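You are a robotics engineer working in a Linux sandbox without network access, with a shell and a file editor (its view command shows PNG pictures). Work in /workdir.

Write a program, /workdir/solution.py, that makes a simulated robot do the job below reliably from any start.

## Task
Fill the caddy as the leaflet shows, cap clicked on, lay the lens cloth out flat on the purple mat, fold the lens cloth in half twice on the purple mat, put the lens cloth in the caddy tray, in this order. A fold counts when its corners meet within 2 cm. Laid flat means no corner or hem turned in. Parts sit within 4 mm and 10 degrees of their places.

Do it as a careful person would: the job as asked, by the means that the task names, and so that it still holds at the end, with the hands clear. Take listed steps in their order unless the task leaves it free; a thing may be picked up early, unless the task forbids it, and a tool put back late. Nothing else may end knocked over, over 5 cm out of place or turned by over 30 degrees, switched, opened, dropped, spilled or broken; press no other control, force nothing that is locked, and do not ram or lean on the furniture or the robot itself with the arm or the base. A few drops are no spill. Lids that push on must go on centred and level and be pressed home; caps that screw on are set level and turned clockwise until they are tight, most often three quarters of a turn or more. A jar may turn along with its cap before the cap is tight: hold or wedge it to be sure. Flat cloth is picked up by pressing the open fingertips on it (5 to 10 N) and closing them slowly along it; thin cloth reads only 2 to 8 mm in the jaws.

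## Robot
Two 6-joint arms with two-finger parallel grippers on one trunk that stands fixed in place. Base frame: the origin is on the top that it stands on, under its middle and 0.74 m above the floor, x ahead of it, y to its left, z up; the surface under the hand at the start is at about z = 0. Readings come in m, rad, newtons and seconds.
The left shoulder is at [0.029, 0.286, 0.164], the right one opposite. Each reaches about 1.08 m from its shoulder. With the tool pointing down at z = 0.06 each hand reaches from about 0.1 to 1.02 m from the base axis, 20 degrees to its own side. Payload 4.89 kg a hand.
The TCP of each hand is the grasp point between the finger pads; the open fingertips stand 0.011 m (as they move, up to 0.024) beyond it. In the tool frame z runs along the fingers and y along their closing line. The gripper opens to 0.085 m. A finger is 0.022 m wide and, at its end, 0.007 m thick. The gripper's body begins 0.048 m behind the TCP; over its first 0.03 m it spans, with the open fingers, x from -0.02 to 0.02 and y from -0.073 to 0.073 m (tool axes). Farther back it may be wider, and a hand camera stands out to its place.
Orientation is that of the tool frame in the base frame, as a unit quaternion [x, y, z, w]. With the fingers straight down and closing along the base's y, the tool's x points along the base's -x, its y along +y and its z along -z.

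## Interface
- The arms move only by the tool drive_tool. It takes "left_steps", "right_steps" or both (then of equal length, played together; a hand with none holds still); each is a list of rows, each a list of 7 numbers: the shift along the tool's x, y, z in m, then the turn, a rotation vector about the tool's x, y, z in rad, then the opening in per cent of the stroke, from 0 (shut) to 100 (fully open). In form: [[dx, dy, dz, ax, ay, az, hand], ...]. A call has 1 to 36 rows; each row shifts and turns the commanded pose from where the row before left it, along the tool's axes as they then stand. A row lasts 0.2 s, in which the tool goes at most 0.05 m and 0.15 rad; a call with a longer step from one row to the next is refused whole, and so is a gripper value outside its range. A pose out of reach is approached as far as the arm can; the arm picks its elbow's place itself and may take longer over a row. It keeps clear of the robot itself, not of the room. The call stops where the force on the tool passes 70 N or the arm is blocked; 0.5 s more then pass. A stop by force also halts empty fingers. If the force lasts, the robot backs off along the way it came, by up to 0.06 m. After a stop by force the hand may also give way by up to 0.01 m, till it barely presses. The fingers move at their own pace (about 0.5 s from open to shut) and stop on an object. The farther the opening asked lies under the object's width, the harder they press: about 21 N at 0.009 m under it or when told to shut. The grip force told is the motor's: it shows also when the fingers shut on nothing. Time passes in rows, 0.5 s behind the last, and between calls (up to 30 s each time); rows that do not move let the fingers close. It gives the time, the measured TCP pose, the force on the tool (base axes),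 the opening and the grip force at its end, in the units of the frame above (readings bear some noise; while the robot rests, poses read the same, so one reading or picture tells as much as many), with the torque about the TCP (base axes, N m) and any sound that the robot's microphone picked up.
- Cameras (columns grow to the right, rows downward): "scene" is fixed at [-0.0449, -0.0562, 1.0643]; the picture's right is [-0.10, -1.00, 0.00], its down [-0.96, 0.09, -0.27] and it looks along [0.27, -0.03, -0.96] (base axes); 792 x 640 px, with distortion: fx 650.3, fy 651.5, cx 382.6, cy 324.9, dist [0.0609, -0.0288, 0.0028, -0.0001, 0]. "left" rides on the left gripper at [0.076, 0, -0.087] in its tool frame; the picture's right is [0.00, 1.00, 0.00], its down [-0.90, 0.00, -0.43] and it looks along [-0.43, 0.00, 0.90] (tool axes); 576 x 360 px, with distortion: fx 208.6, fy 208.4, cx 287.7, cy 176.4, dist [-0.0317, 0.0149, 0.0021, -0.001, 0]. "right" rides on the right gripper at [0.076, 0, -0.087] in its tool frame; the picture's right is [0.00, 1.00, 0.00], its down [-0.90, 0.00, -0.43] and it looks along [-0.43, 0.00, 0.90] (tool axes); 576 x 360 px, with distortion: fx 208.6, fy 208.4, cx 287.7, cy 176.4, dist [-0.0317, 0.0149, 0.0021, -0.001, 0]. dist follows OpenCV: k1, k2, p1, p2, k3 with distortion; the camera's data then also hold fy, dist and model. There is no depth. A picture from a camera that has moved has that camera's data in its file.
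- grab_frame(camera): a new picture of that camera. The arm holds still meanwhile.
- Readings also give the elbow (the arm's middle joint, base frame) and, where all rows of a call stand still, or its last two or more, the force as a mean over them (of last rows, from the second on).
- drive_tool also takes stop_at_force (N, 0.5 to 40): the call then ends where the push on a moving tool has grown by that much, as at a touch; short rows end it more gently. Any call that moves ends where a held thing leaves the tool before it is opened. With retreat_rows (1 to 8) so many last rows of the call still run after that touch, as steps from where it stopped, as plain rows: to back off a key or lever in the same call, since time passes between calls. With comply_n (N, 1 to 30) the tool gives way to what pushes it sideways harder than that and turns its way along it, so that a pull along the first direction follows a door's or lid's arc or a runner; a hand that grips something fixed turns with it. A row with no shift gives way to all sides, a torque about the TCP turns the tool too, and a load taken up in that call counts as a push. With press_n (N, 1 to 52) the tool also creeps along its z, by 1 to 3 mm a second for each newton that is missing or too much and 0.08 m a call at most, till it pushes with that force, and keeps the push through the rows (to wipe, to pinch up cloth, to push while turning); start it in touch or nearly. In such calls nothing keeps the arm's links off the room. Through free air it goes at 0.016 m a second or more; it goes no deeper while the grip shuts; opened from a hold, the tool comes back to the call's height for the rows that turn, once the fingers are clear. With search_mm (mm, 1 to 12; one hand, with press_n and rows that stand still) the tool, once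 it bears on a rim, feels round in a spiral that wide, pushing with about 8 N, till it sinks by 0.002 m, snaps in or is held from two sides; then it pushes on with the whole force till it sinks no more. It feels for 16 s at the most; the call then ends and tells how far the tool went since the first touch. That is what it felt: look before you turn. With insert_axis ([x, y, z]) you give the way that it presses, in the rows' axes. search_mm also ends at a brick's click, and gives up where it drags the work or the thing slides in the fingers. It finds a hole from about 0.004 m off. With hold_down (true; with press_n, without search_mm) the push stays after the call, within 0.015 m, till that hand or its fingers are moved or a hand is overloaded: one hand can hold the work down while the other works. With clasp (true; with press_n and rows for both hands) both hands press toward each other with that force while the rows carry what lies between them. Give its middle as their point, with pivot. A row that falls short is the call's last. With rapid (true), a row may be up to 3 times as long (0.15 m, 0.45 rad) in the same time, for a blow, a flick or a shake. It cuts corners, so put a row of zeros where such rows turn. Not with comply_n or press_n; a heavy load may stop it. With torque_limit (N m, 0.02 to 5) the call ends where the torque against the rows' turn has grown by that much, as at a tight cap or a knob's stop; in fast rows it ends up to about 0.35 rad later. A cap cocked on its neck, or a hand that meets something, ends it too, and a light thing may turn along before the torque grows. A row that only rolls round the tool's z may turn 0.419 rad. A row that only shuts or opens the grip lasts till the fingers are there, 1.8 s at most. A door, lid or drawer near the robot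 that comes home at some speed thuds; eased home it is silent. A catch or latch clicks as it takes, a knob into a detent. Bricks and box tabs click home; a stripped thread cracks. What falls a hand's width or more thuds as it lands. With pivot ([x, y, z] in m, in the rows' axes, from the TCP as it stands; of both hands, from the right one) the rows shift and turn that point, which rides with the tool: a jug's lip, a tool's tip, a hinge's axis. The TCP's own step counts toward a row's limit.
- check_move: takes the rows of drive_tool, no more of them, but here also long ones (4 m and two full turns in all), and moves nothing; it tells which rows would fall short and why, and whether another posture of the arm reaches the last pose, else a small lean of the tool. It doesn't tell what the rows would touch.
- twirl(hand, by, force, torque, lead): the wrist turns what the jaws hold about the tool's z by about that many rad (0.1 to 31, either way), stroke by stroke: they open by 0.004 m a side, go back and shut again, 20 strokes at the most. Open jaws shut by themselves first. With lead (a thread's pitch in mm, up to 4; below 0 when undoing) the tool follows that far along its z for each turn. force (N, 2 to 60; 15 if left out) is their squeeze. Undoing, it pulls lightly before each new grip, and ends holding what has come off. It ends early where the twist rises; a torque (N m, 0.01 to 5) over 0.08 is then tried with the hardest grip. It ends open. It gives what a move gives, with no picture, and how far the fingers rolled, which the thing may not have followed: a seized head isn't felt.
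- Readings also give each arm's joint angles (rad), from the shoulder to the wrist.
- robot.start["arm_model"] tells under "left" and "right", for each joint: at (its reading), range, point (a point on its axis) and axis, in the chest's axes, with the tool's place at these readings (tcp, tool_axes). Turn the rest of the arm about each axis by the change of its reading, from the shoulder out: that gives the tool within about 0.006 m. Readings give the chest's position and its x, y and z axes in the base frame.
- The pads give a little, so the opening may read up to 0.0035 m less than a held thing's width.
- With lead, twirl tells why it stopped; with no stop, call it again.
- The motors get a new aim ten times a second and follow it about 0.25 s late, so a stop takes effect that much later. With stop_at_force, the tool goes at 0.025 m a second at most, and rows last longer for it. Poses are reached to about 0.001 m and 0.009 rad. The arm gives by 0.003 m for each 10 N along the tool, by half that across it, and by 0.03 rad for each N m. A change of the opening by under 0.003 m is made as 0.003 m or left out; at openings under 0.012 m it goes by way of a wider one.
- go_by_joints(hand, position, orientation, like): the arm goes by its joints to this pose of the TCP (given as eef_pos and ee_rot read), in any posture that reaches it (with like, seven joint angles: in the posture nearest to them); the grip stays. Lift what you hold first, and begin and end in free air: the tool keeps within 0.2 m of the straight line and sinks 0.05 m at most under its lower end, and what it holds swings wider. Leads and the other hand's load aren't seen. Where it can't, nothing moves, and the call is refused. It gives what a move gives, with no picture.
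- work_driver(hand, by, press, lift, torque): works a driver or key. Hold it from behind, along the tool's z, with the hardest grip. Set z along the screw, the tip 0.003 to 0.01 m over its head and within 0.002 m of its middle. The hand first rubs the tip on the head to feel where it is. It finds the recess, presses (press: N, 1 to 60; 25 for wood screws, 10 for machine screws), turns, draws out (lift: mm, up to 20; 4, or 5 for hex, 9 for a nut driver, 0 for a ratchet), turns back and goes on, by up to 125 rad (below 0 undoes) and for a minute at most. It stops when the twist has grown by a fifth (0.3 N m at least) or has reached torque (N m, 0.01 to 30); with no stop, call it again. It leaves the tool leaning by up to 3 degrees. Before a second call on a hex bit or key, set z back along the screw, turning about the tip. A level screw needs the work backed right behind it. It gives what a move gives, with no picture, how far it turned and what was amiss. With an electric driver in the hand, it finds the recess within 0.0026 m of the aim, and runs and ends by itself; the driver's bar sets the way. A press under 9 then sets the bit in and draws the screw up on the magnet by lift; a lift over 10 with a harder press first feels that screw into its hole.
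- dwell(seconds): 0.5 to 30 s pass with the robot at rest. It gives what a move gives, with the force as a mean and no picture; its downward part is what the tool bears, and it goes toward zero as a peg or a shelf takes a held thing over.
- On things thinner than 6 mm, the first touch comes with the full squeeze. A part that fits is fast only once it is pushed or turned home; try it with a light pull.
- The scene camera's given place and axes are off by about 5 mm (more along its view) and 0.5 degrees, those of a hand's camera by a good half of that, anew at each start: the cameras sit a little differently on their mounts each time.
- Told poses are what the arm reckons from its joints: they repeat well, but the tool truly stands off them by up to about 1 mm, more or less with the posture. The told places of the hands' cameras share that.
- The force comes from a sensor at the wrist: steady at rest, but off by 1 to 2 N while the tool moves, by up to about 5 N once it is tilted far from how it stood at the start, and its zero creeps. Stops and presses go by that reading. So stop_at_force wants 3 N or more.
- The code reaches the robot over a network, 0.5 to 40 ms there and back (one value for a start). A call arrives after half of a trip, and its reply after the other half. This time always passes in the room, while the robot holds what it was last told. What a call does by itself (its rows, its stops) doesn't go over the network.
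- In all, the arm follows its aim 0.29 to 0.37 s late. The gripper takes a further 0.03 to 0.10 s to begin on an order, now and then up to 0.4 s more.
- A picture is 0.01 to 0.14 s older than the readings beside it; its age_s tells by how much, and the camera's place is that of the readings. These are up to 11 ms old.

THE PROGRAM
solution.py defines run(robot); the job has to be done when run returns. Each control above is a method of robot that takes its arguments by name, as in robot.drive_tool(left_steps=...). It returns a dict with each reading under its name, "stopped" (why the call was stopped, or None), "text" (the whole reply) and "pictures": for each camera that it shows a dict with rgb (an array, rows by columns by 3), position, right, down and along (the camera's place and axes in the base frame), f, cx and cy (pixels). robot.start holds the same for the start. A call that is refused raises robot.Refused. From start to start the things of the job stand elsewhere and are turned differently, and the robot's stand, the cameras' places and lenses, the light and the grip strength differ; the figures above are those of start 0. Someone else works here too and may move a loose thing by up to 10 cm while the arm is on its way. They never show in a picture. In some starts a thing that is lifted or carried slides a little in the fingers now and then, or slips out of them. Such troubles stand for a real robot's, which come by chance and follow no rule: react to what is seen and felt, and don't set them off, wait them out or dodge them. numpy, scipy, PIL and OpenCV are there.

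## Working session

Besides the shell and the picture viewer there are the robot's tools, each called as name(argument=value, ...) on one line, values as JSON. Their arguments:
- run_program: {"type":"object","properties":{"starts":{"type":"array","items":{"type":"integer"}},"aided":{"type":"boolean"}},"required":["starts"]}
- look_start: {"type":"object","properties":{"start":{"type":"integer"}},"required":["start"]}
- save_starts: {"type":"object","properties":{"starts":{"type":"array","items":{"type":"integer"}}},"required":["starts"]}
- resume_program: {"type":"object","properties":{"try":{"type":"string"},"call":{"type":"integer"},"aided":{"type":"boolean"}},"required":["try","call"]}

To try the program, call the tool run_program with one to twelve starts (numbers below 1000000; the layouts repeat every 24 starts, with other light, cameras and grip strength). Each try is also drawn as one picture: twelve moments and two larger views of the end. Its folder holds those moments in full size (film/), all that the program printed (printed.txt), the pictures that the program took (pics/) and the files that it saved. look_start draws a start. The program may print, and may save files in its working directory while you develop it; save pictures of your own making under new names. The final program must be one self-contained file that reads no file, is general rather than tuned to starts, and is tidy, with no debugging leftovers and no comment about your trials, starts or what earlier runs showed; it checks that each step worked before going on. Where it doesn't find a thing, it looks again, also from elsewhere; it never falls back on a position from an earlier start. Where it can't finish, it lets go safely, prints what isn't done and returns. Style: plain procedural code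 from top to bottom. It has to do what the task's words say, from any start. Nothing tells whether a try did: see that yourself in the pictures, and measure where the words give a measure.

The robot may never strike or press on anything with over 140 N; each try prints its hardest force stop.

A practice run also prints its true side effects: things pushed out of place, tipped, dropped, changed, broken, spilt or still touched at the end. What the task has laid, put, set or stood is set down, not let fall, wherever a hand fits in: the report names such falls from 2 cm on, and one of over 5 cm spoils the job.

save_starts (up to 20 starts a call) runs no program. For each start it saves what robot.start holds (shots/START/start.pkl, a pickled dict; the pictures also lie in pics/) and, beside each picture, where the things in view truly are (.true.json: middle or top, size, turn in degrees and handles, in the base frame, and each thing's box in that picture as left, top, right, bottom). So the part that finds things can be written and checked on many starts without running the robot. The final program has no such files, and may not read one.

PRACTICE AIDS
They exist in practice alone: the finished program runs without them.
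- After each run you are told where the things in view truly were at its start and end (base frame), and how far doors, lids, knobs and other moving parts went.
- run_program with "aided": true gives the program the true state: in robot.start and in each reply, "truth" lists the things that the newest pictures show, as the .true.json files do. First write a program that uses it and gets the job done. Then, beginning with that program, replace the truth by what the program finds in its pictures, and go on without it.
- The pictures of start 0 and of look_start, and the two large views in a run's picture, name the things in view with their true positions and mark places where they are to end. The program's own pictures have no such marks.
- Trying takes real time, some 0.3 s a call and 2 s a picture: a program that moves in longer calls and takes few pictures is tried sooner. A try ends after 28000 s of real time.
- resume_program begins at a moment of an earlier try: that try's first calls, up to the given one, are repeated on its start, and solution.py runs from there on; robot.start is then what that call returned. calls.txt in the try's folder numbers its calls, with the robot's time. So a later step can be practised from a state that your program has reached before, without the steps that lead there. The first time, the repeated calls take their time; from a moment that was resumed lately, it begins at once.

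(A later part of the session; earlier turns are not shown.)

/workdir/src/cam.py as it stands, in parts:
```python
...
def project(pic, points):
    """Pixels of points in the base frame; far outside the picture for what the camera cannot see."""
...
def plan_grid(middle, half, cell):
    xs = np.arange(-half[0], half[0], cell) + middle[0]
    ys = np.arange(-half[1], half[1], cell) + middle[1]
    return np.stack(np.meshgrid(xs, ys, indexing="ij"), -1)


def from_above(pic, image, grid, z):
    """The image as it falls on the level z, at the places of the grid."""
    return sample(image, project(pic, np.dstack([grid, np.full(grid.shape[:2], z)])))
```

View /workdir/view/a.png

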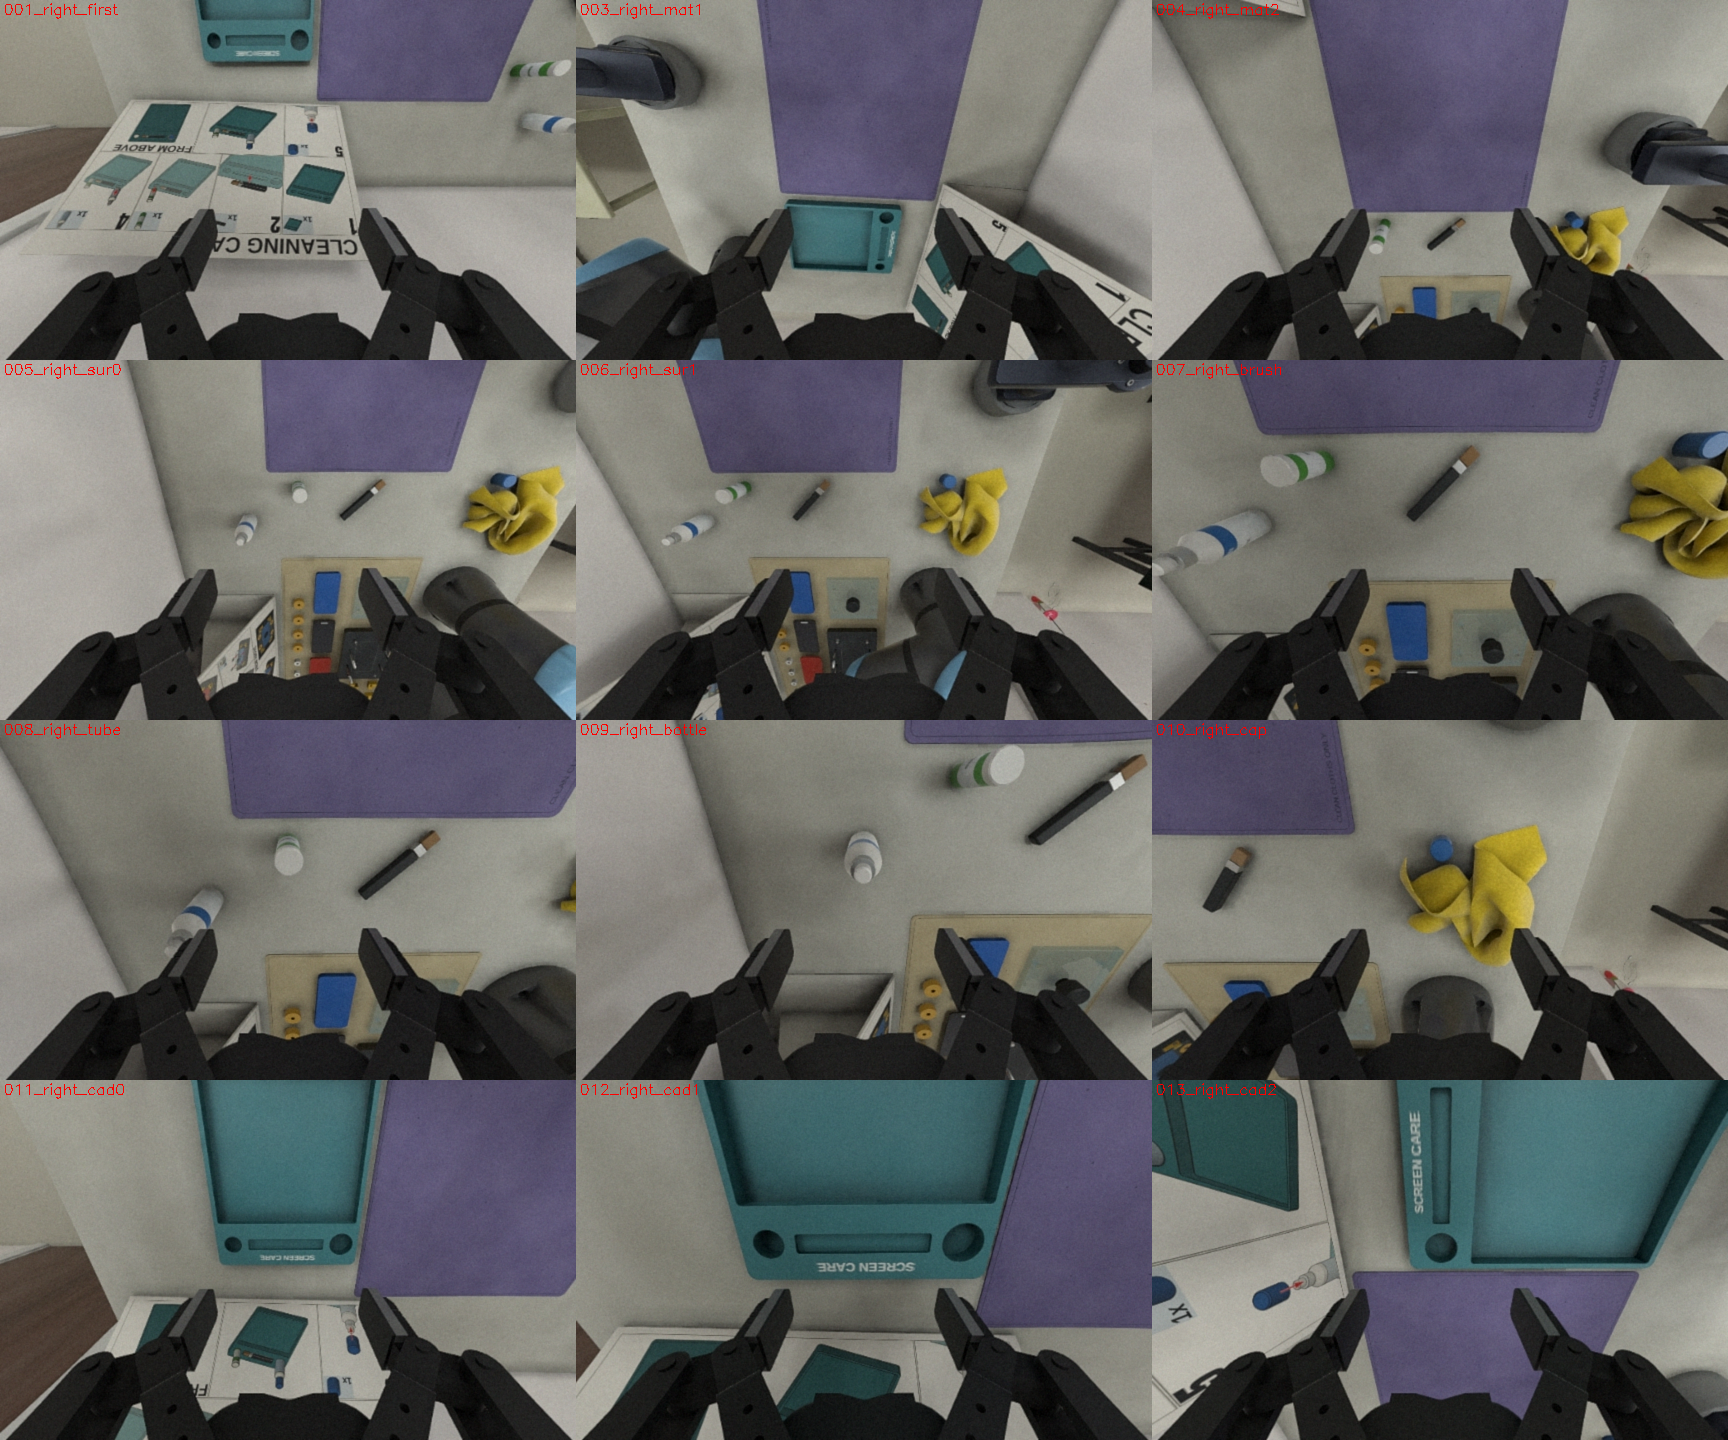

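```bash
cd /workdir && ls && ls src runs | head -80 && cat src/motion.py src/cam.py src/dbg.py
```

```text
mont.py
multi.sh
pics
runs
shots
solution.py
src
start0
view
runs:
003_start25
004_start0
005_start0
006_start0
006_start5
006_start8
007_start0
007_start10
007_start12
007_start13
007_start8
008_start0
008_start12
008_start13
009_start0
010_start0
011_start0
012_start12
012_start17
012_start18
012_start19
012_start20
012_start4
012_start7
012_start9

src:
cam.py
dbg.py
exp.py
head.py
motion.py
import cv2
import numpy as np
from scipy import ndimage
from scipy.optimize import least_squares
from scipy.spatial.transform import Rotation

HANDS = ("left", "right")
OTHER = {"left": "right", "right": "left"}
SIDE = {"left": 1.0, "right": -1.0}
STROKE = 0.085
ARM_OFFSET = 0.134      # the tool stands this far beside the plane of the arm
ROLL_RANGE = 2.98
DOWN = np.diag([-1.0, 1.0, -1.0])
UP = np.array([0.0, 0.0, 1.0])

S = {}                  # the robot, its last readings and what is known of the room


class Trouble(Exception):
    """A step could not be done."""


# ---------------------------------------------------------------- geometry

def unit(v):
    v = np.asarray(v, float)
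    return v / max(np.linalg.norm(v), 1e-12)


def wrap(a):
    return (a + np.pi) % (2 * np.pi) - np.pi


def way(angle):
    return np.array([np.cos(angle), np.sin(angle)])


def angle_of(v):
    return float(np.arctan2(v[1], v[0]))


def across(v):
    return np.array([-v[1], v[0]])


def at(xy, z):
    return np.array([xy[0], xy[1], z], float)


def dist(a, b):
    return float(np.linalg.norm(np.asarray(a, float) - np.asarray(b, float)))


def pose(p, heading, lean=(0.0, 0.0)):
    """A tool pose: place, the way the hand camera faces, and the way the fingers lean (rad)."""
    return np.array([p[0], p[1], p[2], heading, lean[0], lean[1]], float)


def axes_of(q):
    tilt = Rotation.from_rotvec([q[5], -q[4], 0.0])
    return (tilt * Rotation.from_rotvec([0.0, 0.0, q[3]])).as_matrix() @ DOWN


def arm_bearing(hand, p):
    d = np.asarray(p[:2]) - S["base"][hand]
    return angle_of(d) + SIDE[hand] * np.arcsin(min(1.0, ARM_OFFSET / np.linalg.norm(d)))


def unwound(hand, q):
    """The same pose, its heading within the half turn either side of the arm's bearing."""
    q = np.array(q, float)
    bearing = arm_bearing(hand, q[:3] - 0.242 * axes_of(q)[:, 2])
    q[3] = bearing + wrap(q[3] - bearing)
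    return q


def roll_of(hand, q):
    return wrap(q[3] - arm_bearing(hand, q[:3] - 0.242 * axes_of(q)[:, 2]))


# ---------------------------------------------------------------- readings and moves

def note(reply):
    S["last"] = {**S.get("last", {}), **reply}
    return reply


def tool_frame(hand):
    r = S["last"]
    return np.array(r[hand + "_eef_pos"]), Rotation.from_quat(r[hand + "_ee_rot"]).as_matrix()


def here(hand):
    p, m = tool_frame(hand)
    z = m[:, 2]
    lean = unit(z[:2]) * np.arccos(np.clip(-z[2], -1, 1))
    level = Rotation.from_rotvec([-lean[1], lean[0], 0.0]).as_matrix() @ m
    return unwound(hand, pose(p, angle_of(-level[:, 0]), lean))


def width(hand):
    return S["last"][hand + "_gripper_width"]


def force(hand):
    return np.array(S["last"][hand + "_force"], float)


def rows_between(hand, poses, openings):
    p, m = tool_frame(hand)
    rows = []
    for q, opening in zip(poses, openings):
        n = axes_of(q)
        turn = Rotation.from_matrix(m.T @ n).as_rotvec()
        grip = float(np.clip(100 * opening / STROKE, 0, 100))
        rows.append([float(v) for v in (*(m.T @ (q[:3] - p)), *turn, grip)])
        p, m = q[:3], n
    return rows


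def leg_rows(a, b, step):
    turn = np.hypot(b[3] - a[3], dist(a[4:], b[4:]))
    return max(1, int(np.ceil(max(dist(a[:3], b[:3]) / step, turn / min(0.14, step * 6)))))


def drive(routes, step=0.045, grip=None, hold=0, **options):
    """Lead the hands along their lists of poses, leg by leg together, and then stand for some rows."""
    tracks = {h: [here(h)] for h in routes}
    for leg in zip(*routes.values()):
        goals = {h: unwound(h, q) for h, q in zip(routes, leg)}
        n = max(leg_rows(tracks[h][-1], goals[h], step) for h in routes)
        for h in routes:
            tracks[h] += list(np.linspace(tracks[h][-1], goals[h], n + 1)[1:])
    tracks = {h: t[1:] + [t[-1]] * hold for h, t in tracks.items()}
    for h in routes:
        if grip is not None:
            S["grip"][h] = grip[h] if isinstance(grip, dict) else grip
    total = len(next(iter(tracks.values())))
    reply = None
    for i in range(0, total, 36):
        steps = {h + "_steps": rows_between(h, t[i:i + 36], [S["grip"][h]] * 36) for h, t in tracks.items()}
        reply = note(S["robot"].drive_tool(**steps, **options))
        if reply["stopped"]:
            break
    return reply


def go(hand, *poses, **options):
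    return drive({hand: list(poses)}, **options)


def still(hands, openings, **options):
    """Rows that stand still while the fingers follow the openings."""
    steps = {}
    for h in hands:
        steps[h + "_steps"] = [[0.0] * 6 + [float(np.clip(100 * o / STROKE, 0, 100))] for o in openings]
        S["grip"][h] = openings[-1]
    return note(S["robot"].drive_tool(**steps, **options))


def shifted(hand, d):
    q = here(hand)
    q[:3] += d
    return q


def at_height(q, z):
    q = np.array(q, float)
    q[2] = z
    return q


def shortfall(routes):
    """What the robot says against these routes, or an empty text."""
    steps = {}
    for h, poses in routes.items():
        track = [here(h)]
        for q in poses:
            track += list(np.linspace(track[-1], unwound(h, q), 4)[1:])
        steps[h + "_steps"] = rows_between(h, track[1:], [S["grip"][h]] * 36)
    text = S["robot"].check_move(**steps)["text"]
    return text if "fall short" in text else ""


def begin(robot):
    S.clear()
    S["robot"] = robot
    note(robot.start)
    S["base"] = {h: np.array([0.06, 0.42 * SIDE[h]]) for h in HANDS}
    S["grip"] = {h: STROKE if width(h) > 0.08 else (0.0 if width(h) < 0.012 else width(h)) for h in HANDS}


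# ---------------------------------------------------------------- cameras

def lens(pic):
    k = np.array([[pic["f"], 0, pic["cx"]], [0, pic.get("fy", pic["f"]), pic["cy"]], [0, 0, 1.0]])
    return k, np.asarray(pic.get("dist", np.zeros(5)), float)


def camera_axes(pic):
    return np.array([pic["right"], pic["down"], pic["along"]], float)


def project(pic, points):
    """Pixels of points in the base frame; far outside the picture for what the camera cannot see."""
    k, (k1, k2, p1, p2, k3) = lens(pic)
    c = (np.asarray(points, float) - pic["position"]) @ camera_axes(pic).T
    depth = np.maximum(c[..., 2], 1e-6)
    x, y = c[..., 0] / depth, c[..., 1] / depth
    r2 = np.minimum(x * x + y * y, 4.0)
    radial = 1 + r2 * (k1 + r2 * (k2 + r2 * k3))
    u = k[0, 0] * (x * radial + 2 * p1 * x * y + p2 * (r2 + 2 * x * x)) + k[0, 2]
    v = k[1, 1] * (y * radial + p1 * (r2 + 2 * y * y) + 2 * p2 * x * y) + k[1, 2]
    return np.where((r2 < 4.0)[..., None], np.stack([u, v], -1), -1e4)


def rays(pic, pixels):
    k, d = lens(pic)
    n = cv2.undistortPoints(np.asarray(pixels, float).reshape(-1, 1, 2), k, d).reshape(-1, 2)
    return np.c_[n, np.ones(len(n))] @ camera_axes(pic)


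def on_level(pic, pixels, z):
    r = rays(pic, pixels)
    return (pic["position"] + r * ((z - pic["position"][2]) / r[:, 2:3]))[:, :2]


def sample(image, pixels, outside=0.0):
    uv = np.asarray(pixels, np.float32)
    return cv2.remap(image, uv[..., 0], uv[..., 1], cv2.INTER_LINEAR, borderValue=(outside,) * 4)


def plan_grid(middle, half, cell):
    xs = np.arange(-half[0], half[0], cell) + middle[0]
    ys = np.arange(-half[1], half[1], cell) + middle[1]
    return np.stack(np.meshgrid(xs, ys, indexing="ij"), -1)


def from_above(pic, image, grid, z):
    """The image as it falls on the level z, at the places of the grid."""
    return sample(image, project(pic, np.dstack([grid, np.full(grid.shape[:2], z)])))


import time as _time, pickle as _pickle
_T0 = _time.time()
def log(*a):
    with open("log.txt", "a") as f: print(*a, file=f)
def T(name):
    for t in S["last"].get("truth", []):
        if t["name"] == name: return t
def keep(p, cam, tag, truth=None):
    S["n"] = S.get("n", 0) + 1
    _pickle.dump((p, truth, {k: v for k, v in S["last"].items() if k not in ("pictures", "truth", "text", "arm_model")}), open("v%03d_%s_%s.pkl" % (S["n"], cam, tag or ""), "wb"))
def snap(cam, tag=None):
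    r = S["robot"].grab_frame(camera=cam)
    if "truth" in r: S["last"]["truth"] = r["truth"]
    p = r["pictures"][cam]
    keep(p, cam, tag, r.get("truth"))
    return p
def say(tag, r=None):
    c = T("lens cloth")
    f = lambda v: " ".join("%.0f" % (1000 * x) for x in v)
    log("[%s] t=%.0f/%.0f" % (tag, S["last"]["time_s"], _time.time() - _T0), " | ".join("%s %s h%.1f w%.1f" % (h[0], f(here(h)[:3]), here(h)[3], 1000 * width(h)) for h in HANDS), ((r or {}).get("stopped") or "")[:70],
        ("C " + ", ".join(f(k) for k in c["own_corners"]) + " open %.2f top %.0f" % (c["lies_open"], 1000 * c["top_z"])) if c else "")
```

```bash
cd /workdir && cat src/head.py && cat src/exp.py && cat mont.py multi.sh
```

```text
def yellow(pic):
    c = cv2.GaussianBlur(pic["rgb"], (0, 0), 0.8).astype(np.float32) + 4
    return ((c[..., 2] < 0.42 * np.minimum(c[..., 0], c[..., 1] * 1.2)) & (c[..., 1] > 40)).astype(np.float32)

def outline(pic, middle):
    grid = plan_grid(middle, (0.3, 0.4), 0.001)
    m = from_above(pic, yellow(pic), grid, 0.004) > 0.5
    lab, n = ndimage.label(m)
    m = lab == 1 + np.argmax(np.bincount(lab.ravel())[1:])
    c = max(cv2.findContours(m.astype(np.uint8), cv2.RETR_EXTERNAL, cv2.CHAIN_APPROX_NONE)[0], key=len)[:, 0]
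    return grid[c[:, 1], c[:, 0]]

def pinch(goals, opening=0.035, n=3, press=6):
    drive({h: [at_height(q, 0.07), at_height(q, 0.032)] for h, q in goals.items()}, grip=opening)
    t0 = S["last"]["time_s"]
    still(list(goals), [opening] * 3, press_n=press); t1 = S["last"]["time_s"]; z = [here(h)[2] for h in goals]
    r = still(list(goals), list(np.linspace(opening, 0.014, n)[1:]) + [0, 0], press_n=press)
    log("press %.1f close %.1f" % (t1 - t0, S["last"]["time_s"] - t1), np.round(z, 4), [force(h).tolist() for h in goals], [S["last"][h + "_finger_force"] for h in goals])
    say("pinch", r)


def corners():
    return np.array(T("lens cloth")["own_corners"])[:, :2]

def run2(*pairs, **k):
    return drive({"left": [p[0] for p in pairs], "right": [p[1] for p in pairs]}, **k)

def edge_goals(a, b, middle, e=0.012, f=0.016):
    u = unit(b - a); n = across(u) * np.sign(across(u) @ (middle - a))
    return {"left": pose([*(a + f * u + e * n), 0], angle_of(u)), "right": pose([*(b - f * u + e * n), 0], angle_of(-u))}

def look(M, tag):
    drive({"left": [pose([M[0] - 0.02, M[1] + 0.1, 0.3], -1.57)], "right": [pose([M[0], M[1] - 0.3, 0.3], 1.57)]}, grip=0.085)
    snap("left", tag); say(tag)


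def both(x, z, D, y, turn=0.0):
    return pose([x, y + D / 2, z], -1.57 + turn), pose([x, y - D / 2, z], 1.57 - turn)

def taut(x, z, D, y, turn):
    run2(both(x, z, D - 0.02, y, turn), hold=2)
    f0 = force("right")[1] - force("left")[1]
    r = run2(both(x, z, D + 0.08, y, turn), stop_at_force=3.0, step=0.004)
    say("taut", r); log(force("left"), force("right"))
    return dist(here("left")[:3], here("right")[:3])

def run(robot):
    begin(robot)
    M = np.array(T("cleaning caddy")["centre"][:2]) + [0.03, 0.292]
    drive({"left": [pose([0.48, 0.45, 0.42], 0.2)], "right": [at_height(here("right"), 0.36), pose([0.36, -0.15, 0.40], 0.0)]})
    snap("right", "first")
    drive({"left": [pose([0.3, 0.87, 0.42], 1.2), pose([-0.1, 0.92, 0.42], 2.1)],
           "right": [pose([M[0] - 0.03, M[1], 0.33], 0.0)] * 2})
    snap("right", "mat0")
    go("right", pose([M[0], M[1] - 0.02, 0.30], -1.5)); snap("right", "mat1")
    go("right", pose([M[0], M[1] + 0.02, 0.25], 1.57)); snap("right", "mat2")
    go("right", pose([0.46, M[1] + 0.2, 0.3], 1.57)); snap("right", "sur0")
    go("right", pose([0.22, M[1] + 0.2, 0.3], 1.57)); snap("right", "sur1")
    for name in ("dust brush", "swab tube", "mist bottle", "mist bottle cap"):
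        t = T(name)
        if t is None: continue
        c = np.array(t["centre"][:2]); h = 1.57
        go("right", pose([*(c + way(h) * 0.03), 0.14], h)); snap("right", name.split()[-1])
    C = M + [-0.03, -0.292]
    go("right", at_height(here("right"), 0.2), pose([C[0] + 0.06, C[1], 0.2], 0.0)); snap("right", "cad0")
    go("right", pose([C[0] + 0.11, C[1], 0.08], 0.0)); snap("right", "cad1")
    go("right", pose([C[0] + 0.095, C[1] + 0.07, 0.12], 1.57)); snap("right", "cad2")
    go("right", pose([0.3, 0.0, 0.25], 1.57))
    if M[1] > -0.06 and M[0] < 0.35:
        for p in [(0.12, 0.0), (0.1, 0.05), (0.06, 0.1), (0.0, 0.12), (0.16, 0.28), (0.2, 0.33), (0.1, 0.28), (0.05, 0.26), (0.25, -0.42), (0.29, -0.42), (0.33, -0.42), (0.6, 0.3), (0.62, 0.33)]:
            log(p, [shortfall({"right": [pose([*p, 0.25], h), pose([*p, 0.026], h)]})[28:100] for h in (1.57, 0.0)])
import sys,glob,pickle,cv2,numpy as np,os
# usage: mont.py run [cols] [scale] [from] [to]
run=sys.argv[1]; cols=int(sys.argv[2]) if len(sys.argv)>2 else 3; sc=float(sys.argv[3]) if len(sys.argv)>3 else 1
d=sorted(glob.glob(f'runs/{run}*'))[0]
fs=sorted(glob.glob(d+'/v*.pkl'))
if len(sys.argv)>4:
    if sys.argv[4][0].isdigit() and len(sys.argv)>5: fs=[f for f in fs if int(sys.argv[4])<=int(os.path.basename(f)[1:4])<=int(sys.argv[5])]
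    else: fs=[f for f in fs if any(k in os.path.basename(f) for k in sys.argv[4].split(','))]
W,H=int(576*sc),int(360*sc); ims=[]
for f in fs:
    im=pickle.load(open(f,'rb'))[0]['rgb'][:,:,::-1]
    s=min(W/im.shape[1],H/im.shape[0]); im=cv2.resize(im,(int(im.shape[1]*s),int(im.shape[0]*s)),interpolation=cv2.INTER_AREA if s<1 else cv2.INTER_CUBIC)
    c=np.zeros((H,W,3),np.uint8); c[:im.shape[0],:im.shape[1]]=im[:H,:W]
    cv2.putText(c,os.path.basename(f)[1:-4],(3,14),0,0.5,(0,0,255),1); ims.append(c)
while len(ims)%cols: ims.append(np.zeros((H,W,3),np.uint8))
cv2.imwrite('view/a.png',np.vstack([np.hstack(ims[i:i+cols]) for i in range(0,len(ims),cols)]))
#!/bin/bash
# multi.sh RUNPREFIX cols scale [filter...] : one montage of all starts of a run
p=$1; shift; rm -f view/r_*
for d in $(ls -d runs/${p}_* | sort -V); do python3 mont.py $(basename $d) "$@" 2>/dev/null && python3 -c "
import cv2
im=cv2.imread('view/a.png'); cv2.putText(im,'$(basename $d | cut -d_ -f2)',(3,40),0,0.7,(255,255,0),2); cv2.imwrite('view/r_$(basename $d).png',im)"; done
python3 -c "
import cv2,glob,numpy as np
ims=[cv2.imread(f) for f in sorted(glob.glob('view/r_*.png'),key=lambda f:int(f.split('start')[-1][:-4].split('_')[0]))]
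cv2.imwrite('view/a.png',np.vstack(ims))"
```

```bash
cd /workdir && python3 mont.py 012_start4 3 1 cad,sur,mat0 && ls runs/012_start4 && python3 -c "
import pickle,glob,json
f=sorted(glob.glob('runs/012_start4/v*cad1*'))[0]
p,t,r=pickle.load(open(f,'rb'))
print(p.keys())
for x in t: print(json.dumps(x))
f=sorted(glob.glob('runs/012_start4/v*sur1*'))[0]
p,t,r=pickle.load(open(f,'rb'))
for x in t: print(json.dumps(x)[:700])
"
```

```text
calls.txt
film
film.png
log.txt
pics
printed.txt
solution.py
v001_right_first.pkl
v002_right_mat0.pkl
v003_right_mat1.pkl
v004_right_mat2.pkl
v005_right_sur0.pkl
v006_right_sur1.pkl
v007_right_brush.pkl
v008_right_tube.pkl
v009_right_bottle.pkl
v010_right_cap.pkl
v011_right_cad0.pkl
v012_right_cad1.pkl
v013_right_cad2.pkl
dict_keys(['position', 'right', 'down', 'along', 'f', 'cx', 'cy', 'fy', 'dist', 'model', 'age_s', 'rgb'])
{"name": "dust brush", "centre": [0.309, 0.276, 0.007], "size": [0.1, 0.013, 0.013], "yaw": -20.0, "tilt": 0, "foot_top_z": [0.0, 0.013]}
{"name": "swab tube", "centre": [0.421, 0.169, 0.036], "size": [0.023, 0.023, 0.072], "yaw": 30.0, "tilt": 0, "foot_top_z": [0.0, 0.072]}
{"name": "mist bottle", "centre": [0.323, 0.207, 0.05], "size": [0.03, 0.03, 0.099], "yaw": 117.0, "tilt": 0, "foot_top_z": [0.0, 0.099]}
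{"name": "mist bottle cap", "centre": [0.106, 0.075, 0.013], "size": [0.023, 0.023, 0.025], "yaw": 49.0, "tilt": 0, "foot_top_z": [0.0, 0.025]}
{"name": "lens cloth", "centre": [0.071, 0.216, 0.016], "corners": [[-0.028, 0.24, 0.001], [0.045, 0.117, 0.001], [0.171, 0.173, 0.001], [0.157, 0.248, 0.02]], "top_z": 0.044, "own_corners": [[0.171, 0.173, 0.001], [0.157, 0.248, 0.02], [0.004, 0.217, 0.001], [0.045, 0.117, 0.001]], "lies_open": 0.27}
{"name": "purple mat", "top": [0.33, -0.04, 0.002], "size": [0.36, 0.336], "yaw": -90.0}
{"name": "caddy tray", "top": [0.272, -0.332, 0.004], "size": [0.182, 0.182], "yaw": -90.0}
{"name": "cleaning caddy", "centre": [0.3, -0.332, 0.01], "size": [0.196, 0.252, 0.02], "yaw": -90.0, "tilt": 0, "foot_top_z": [0.0, 0.02]}
{"name": "leaflet", "centre": [0.586, -0.383, 0.133], "size": [0.42, 0.193, 0.265], "yaw": -92.0, "tilt": 0, "foot_top_z": [0.0, 0.265]}
{"name": "dust brush", "centre": [0.309, 0.276, 0.007], "size": [0.1, 0.013, 0.013], "yaw": -20.0, "tilt": 0, "foot_top_z": [0.0, 0.013]}
{"name": "swab tube", "centre": [0.421, 0.169, 0.036], "size": [0.023, 0.023, 0.072], "yaw": 30.0, "tilt": 0, "foot_top_z": [0.0, 0.072]}
{"name": "mist bottle", "centre": [0.323, 0.207, 0.05], "size": [0.03, 0.03, 0.099], "yaw": 117.0, "tilt": 0, "foot_top_z": [0.0, 0.099]}
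{"name": "mist bottle cap", "centre": [0.106, 0.075, 0.013], "size": [0.023, 0.023, 0.025], "yaw": 49.0, "tilt": 0, "foot_top_z": [0.0, 0.025]}
{"name": "lens cloth", "centre": [0.071, 0.216, 0.016], "corners": [[-0.028, 0.24, 0.001], [0.045, 0.117, 0.001], [0.171, 0.173, 0.001], [0.157, 0.248, 0.02]], "top_z": 0.044, "own_corners": [[0.171, 0.173, 0.001], [0.157, 0.248, 0.02], [0.004, 0.217, 0.001], [0.045, 0.117, 0.001]], "lies_open": 0.27}
{"name": "purple mat", "top": [0.33, -0.04, 0.002], "size": [0.36, 0.336], "yaw": -90.0}
{"name": "caddy tray", "top": [0.272, -0.332, 0.004], "size": [0.182, 0.182], "yaw": -90.0}
{"name": "pressure plate", "centre": [0.245, 0.43, 0.02], "size": [0.12, 0.116, 0.035], "yaw": -90.0, "tilt": 0, "foot_top_z": [0.002, 0.037]}
{"name": "top pad", "centre": [0.37, 0.415, 0.006], "size": [0.12, 0.056, 0.008], "yaw": -90.0, "tilt": 0, "foot_top_z": [0.002, 0.01]}
```

View /workdir/view/a.png

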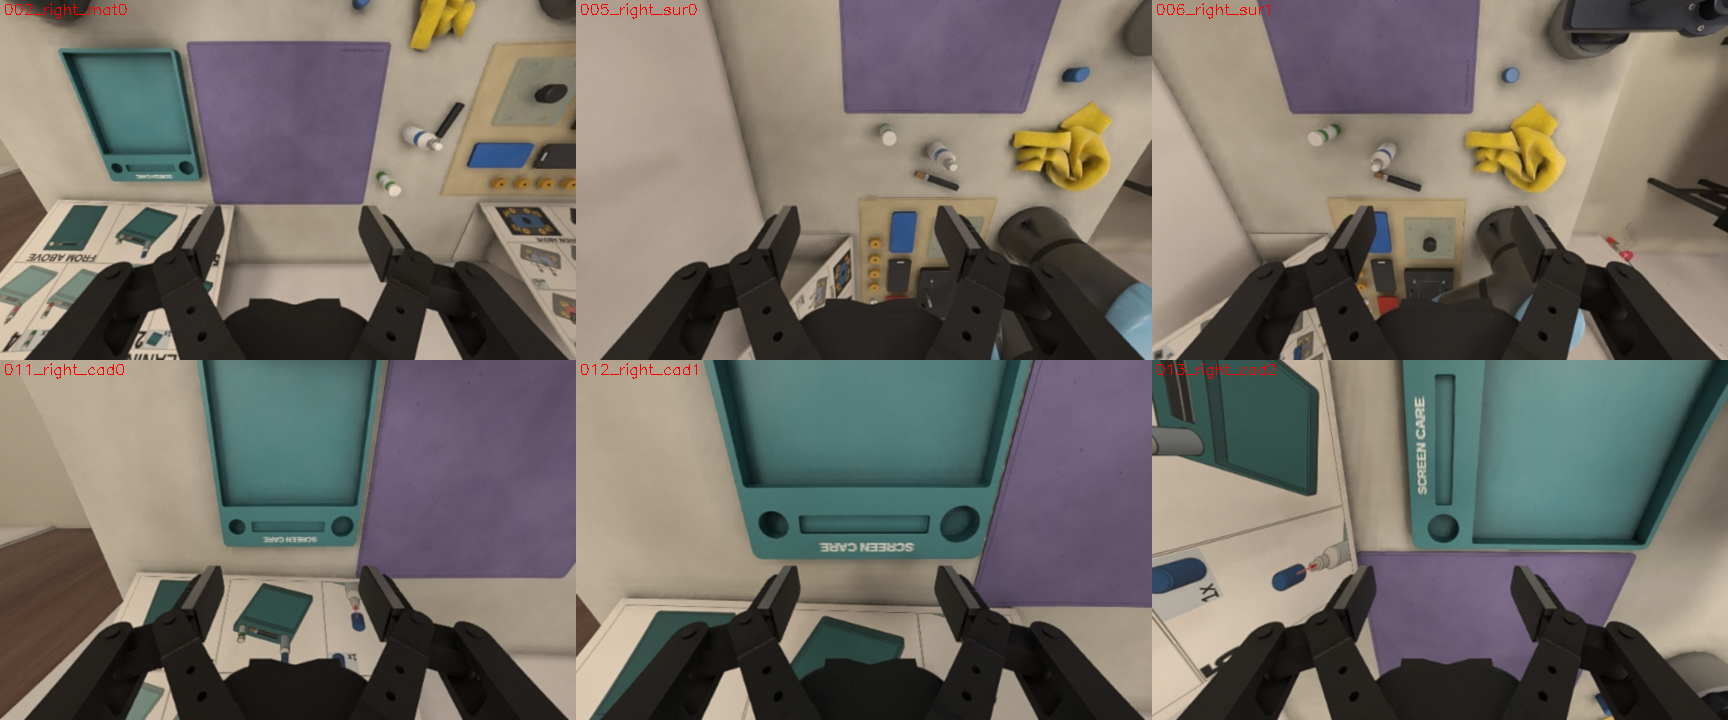

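View /workdir/start0/pics/000_scene.png

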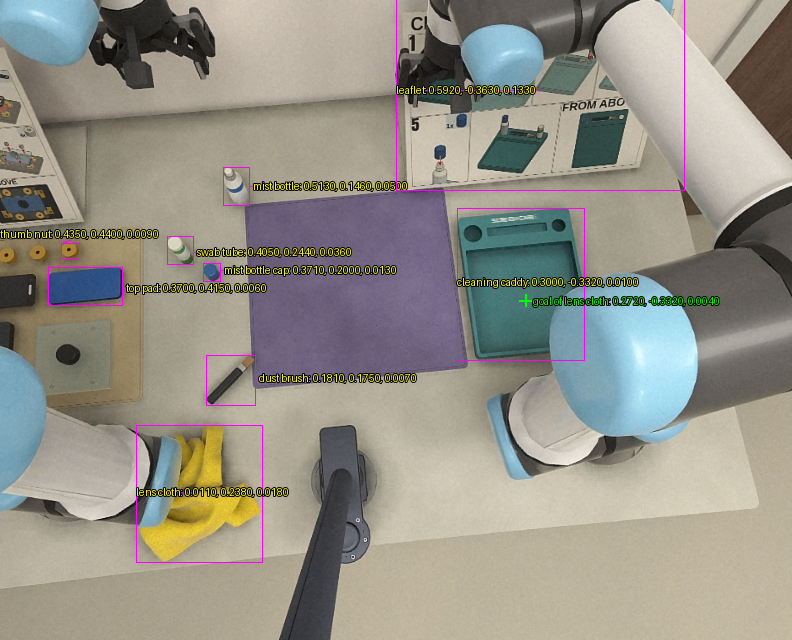

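```bash
cd /workdir && cat > dev.py <<'EOF'
import pickle,glob,sys,os,json
exec(open('src/motion.py').read()); exec(open('src/cam.py').read())
def load(d,tag):
    return pickle.load(open(sorted(glob.glob(f'{d}/v*{tag}*.pkl'))[0],'rb'))
def tr(t,name):
    for x in t or []:
        if x['name']==name: return x
def runs(p): return sorted(glob.glob(f'runs/{p}_*'),key=lambda f:int(f.split('start')[-1].split('_')[0]))
def show(ims,cols,name='view/a.png'):
    ims=list(ims); H=max(i.shape[0] for i in ims); W=max(i.shape[1] for i in ims)
    out=[]
    for i in ims:
        if i.ndim==2: i=np.dstack([i]*3)
        c=np.zeros((H,W,3),np.uint8); c[:i.shape[0],:i.shape[1]]=np.clip(i,0,255); out.append(c)
    while len(out)%cols: out.append(np.zeros((H,W,3),np.uint8))
    cv2.imwrite(name,np.vstack([np.hstack(out[i:i+cols]) for i in range(0,len(out),cols)])[:,:,::-1])
EOF
cat > /tmp/a.py <<'EOF'
exec(open('dev.py').read())
ims=[]
for d in runs('012'):
    p,t,r=load(d,'mat0'); M=np.array(tr(t,'cleaning caddy')['centre'][:2])+[.03,.292]
    def col(p,P):
        u,v=np.round(project(p,P)).astype(int); return p['rgb'][max(0,v-2):v+3,max(0,u-2):u+3].reshape(-1,3).mean(0).round().astype(int)
    cap=tr(t,'mist bottle cap')['centre']
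    print(d[9:], 'mat',col(p,[*M,0]),'tray',col(p,[M[0]-.05,M[1]-.29,0]),'table',col(p,[M[0]+.21,M[1]+.0,0]),'cap',col(load(d,'_cap')[0],[cap[0],cap[1],.02]))
    p,t,r=load(d,'cad1'); C=np.array(tr(t,'cleaning caddy')['centre'][:2])
    g=plan_grid(C+[.09,0],(.05,.11),.0005)
    if len(ims)<4: ims.append(cv2.resize(from_above(p,p['rgb'],g,.02),None,fx=2,fy=2))
show(ims,2)
EOF
python3 /tmp/a.py; python3 - <<'EOF'
import json,glob
for s in range(24):
    t={}
    for f in glob.glob(f'/workdir/shots/{s}/pics/*.true.json'):
        j=json.load(open(f)); j=j if isinstance(j,list) else j.get('things',j)
        for x in j: t[x['name']]=x
    print(s,' '.join('%s(%.0f,%.0f%s)'%(n.split()[-1],1000*(t[n].get('centre') or t[n]['top'])[0],1000*(t[n].get('centre') or t[n]['top'])[1],(',%.0f'%t[n]['yaw']) if n in('dust brush','cleaning caddy') else '') for n in ['purple mat','cleaning caddy','dust brush','swab tube','mist bottle','mist bottle cap','lens cloth'] if n in t))
EOF
```

```text
start4 mat [105  90 115] tray [ 85 131 127] table [162 149 128] cap [ 47  75 108]
start7 mat [111 101 135] tray [ 89 147 152] table [168 163 149] cap [ 50  87 133]
start9 mat [ 93  85 117] tray [ 70 119 123] table [146 144 132] cap [ 41  75 116]
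start12 mat [ 98  93 135] tray [ 77 136 151] table [143 145 141] cap [ 46  80 129]
start17 mat [103  92 121] tray [ 86 140 139] table [170 163 144] cap [ 39  71 107]
start18 mat [ 97  84 110] tray [ 74 120 119] table [146 137 120] cap [ 47  79 116]
start19 mat [145 130 171] tray [105 171 176] table [207 199 182] cap [ 64 110 165]
start20 mat [ 99  95 134] tray [ 77 138 147] table [150 154 147] cap [ 49  91 144]
0 mat(330,-40) caddy(300,-332,-90) brush(181,175,-47) tube(405,244) bottle(513,146) cap(371,200) cloth(11,238)
1 mat(380,-390) caddy(350,-682,-90) tube(425,-146) bottle(413,-195) cap(123,-70) cloth(-5,-188)
2 mat(380,-90) caddy(350,-382,-90) brush(478,125,-103) tube(363,123) bottle(304,132) cloth(107,122)
3 mat(380,-90) caddy(350,-382,-90) brush(438,175,-121) tube(224,145) bottle(300,140) cap(162,276) cloth(86,160)
4 mat(330,-40) caddy(300,-332,-90) brush(309,276,-20) tube(421,169) bottle(323,207) cap(106,75) cloth(71,216)
5 mat(330,-40) caddy(300,-332,-90) brush(311,162,91) tube(373,241) bottle(139,137) cap(219,161) cloth(-7,251)
6 mat(330,-40) caddy(300,-332,-90) brush(539,212,-102) tube(483,207) bottle(309,202) cap(393,299) cloth(-72,270)
7 mat(380,10) caddy(350,-282,-90) brush(336,219,73) tube(362,296) bottle(514,205) cap(201,287) cloth(127,214)
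8 mat(380,10) caddy(350,-282,-90) brush(219,277,-157) tube(550,202) bottle(410,315) cap(568,134) cloth(47,223)
9 mat(330,-40) caddy(300,-332,-90) brush(320,191,-134) tube(441,166) bottle(535,232) cap(71,152) cloth(31,221)
10 caddy(350,-282,-90) brush(615,185,131) tube(320,305) bottle(422,206) cap(176,265) cloth(47,225)
11 mat(380,10) caddy(350,-282,-90) brush(457,355,176) tube(519,260) bottle(195,179) cap(273,329) cloth(26,221)
12 mat(380,10) caddy(350,-282,-90) brush(330,215,-163) tube(353,292) bottle(603,243) cap(247,240) cloth(89,232)
13 mat(380,10) caddy(350,-282,-90) brush(601,299,33) tube(399,284) bottle(251,243) cap(323,232) cloth(90,184)
14 mat(380,10) caddy(350,-282,-90) brush(596,210,-48) tube(493,319) bottle(253,234) cap(133,200) cloth(111,238)
15 mat(380,-90) caddy(350,-382,-90) brush(338,159,53) tube(270,143) bottle(238,249) cap(534,135) cloth(79,145)
16 mat(330,-40) caddy(300,-332,-90) brush(409,291,-4) tube(472,243) bottle(335,180) cap(126,192) cloth(43,241)
17 caddy(300,-332,-90) brush(565,151,-51) tube(405,281) bottle(174,226) cap(440,205) cloth(29,215)
18 mat(380,10) caddy(350,-282,-90) brush(328,227,-101) tube(148,154) bottle(401,305) cap(176,211) cloth(73,227)
19 mat(330,-40) caddy(300,-332,-90) tube(320,169) bottle(549,225) cap(267,285) cloth(-29,253)
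20 mat(380,10) caddy(350,-282,-90) brush(376,227,-121) tube(375,336) bottle(572,298) cap(307,245)
21 mat(380,10) caddy(350,-282,-90) brush(440,226,-168) bottle(261,211) cap(331,323)
22 mat(330,-40) caddy(300,-332,-90) brush(579,37,24) tube(263,242) bottle(355,227) cap(301,172) cloth(-17,222)
23 mat(380,-40) caddy(350,-332,-90) brush(355,248,11) tube(207,269) bottle(496,237) cap(198,85) cloth(29,191)
```

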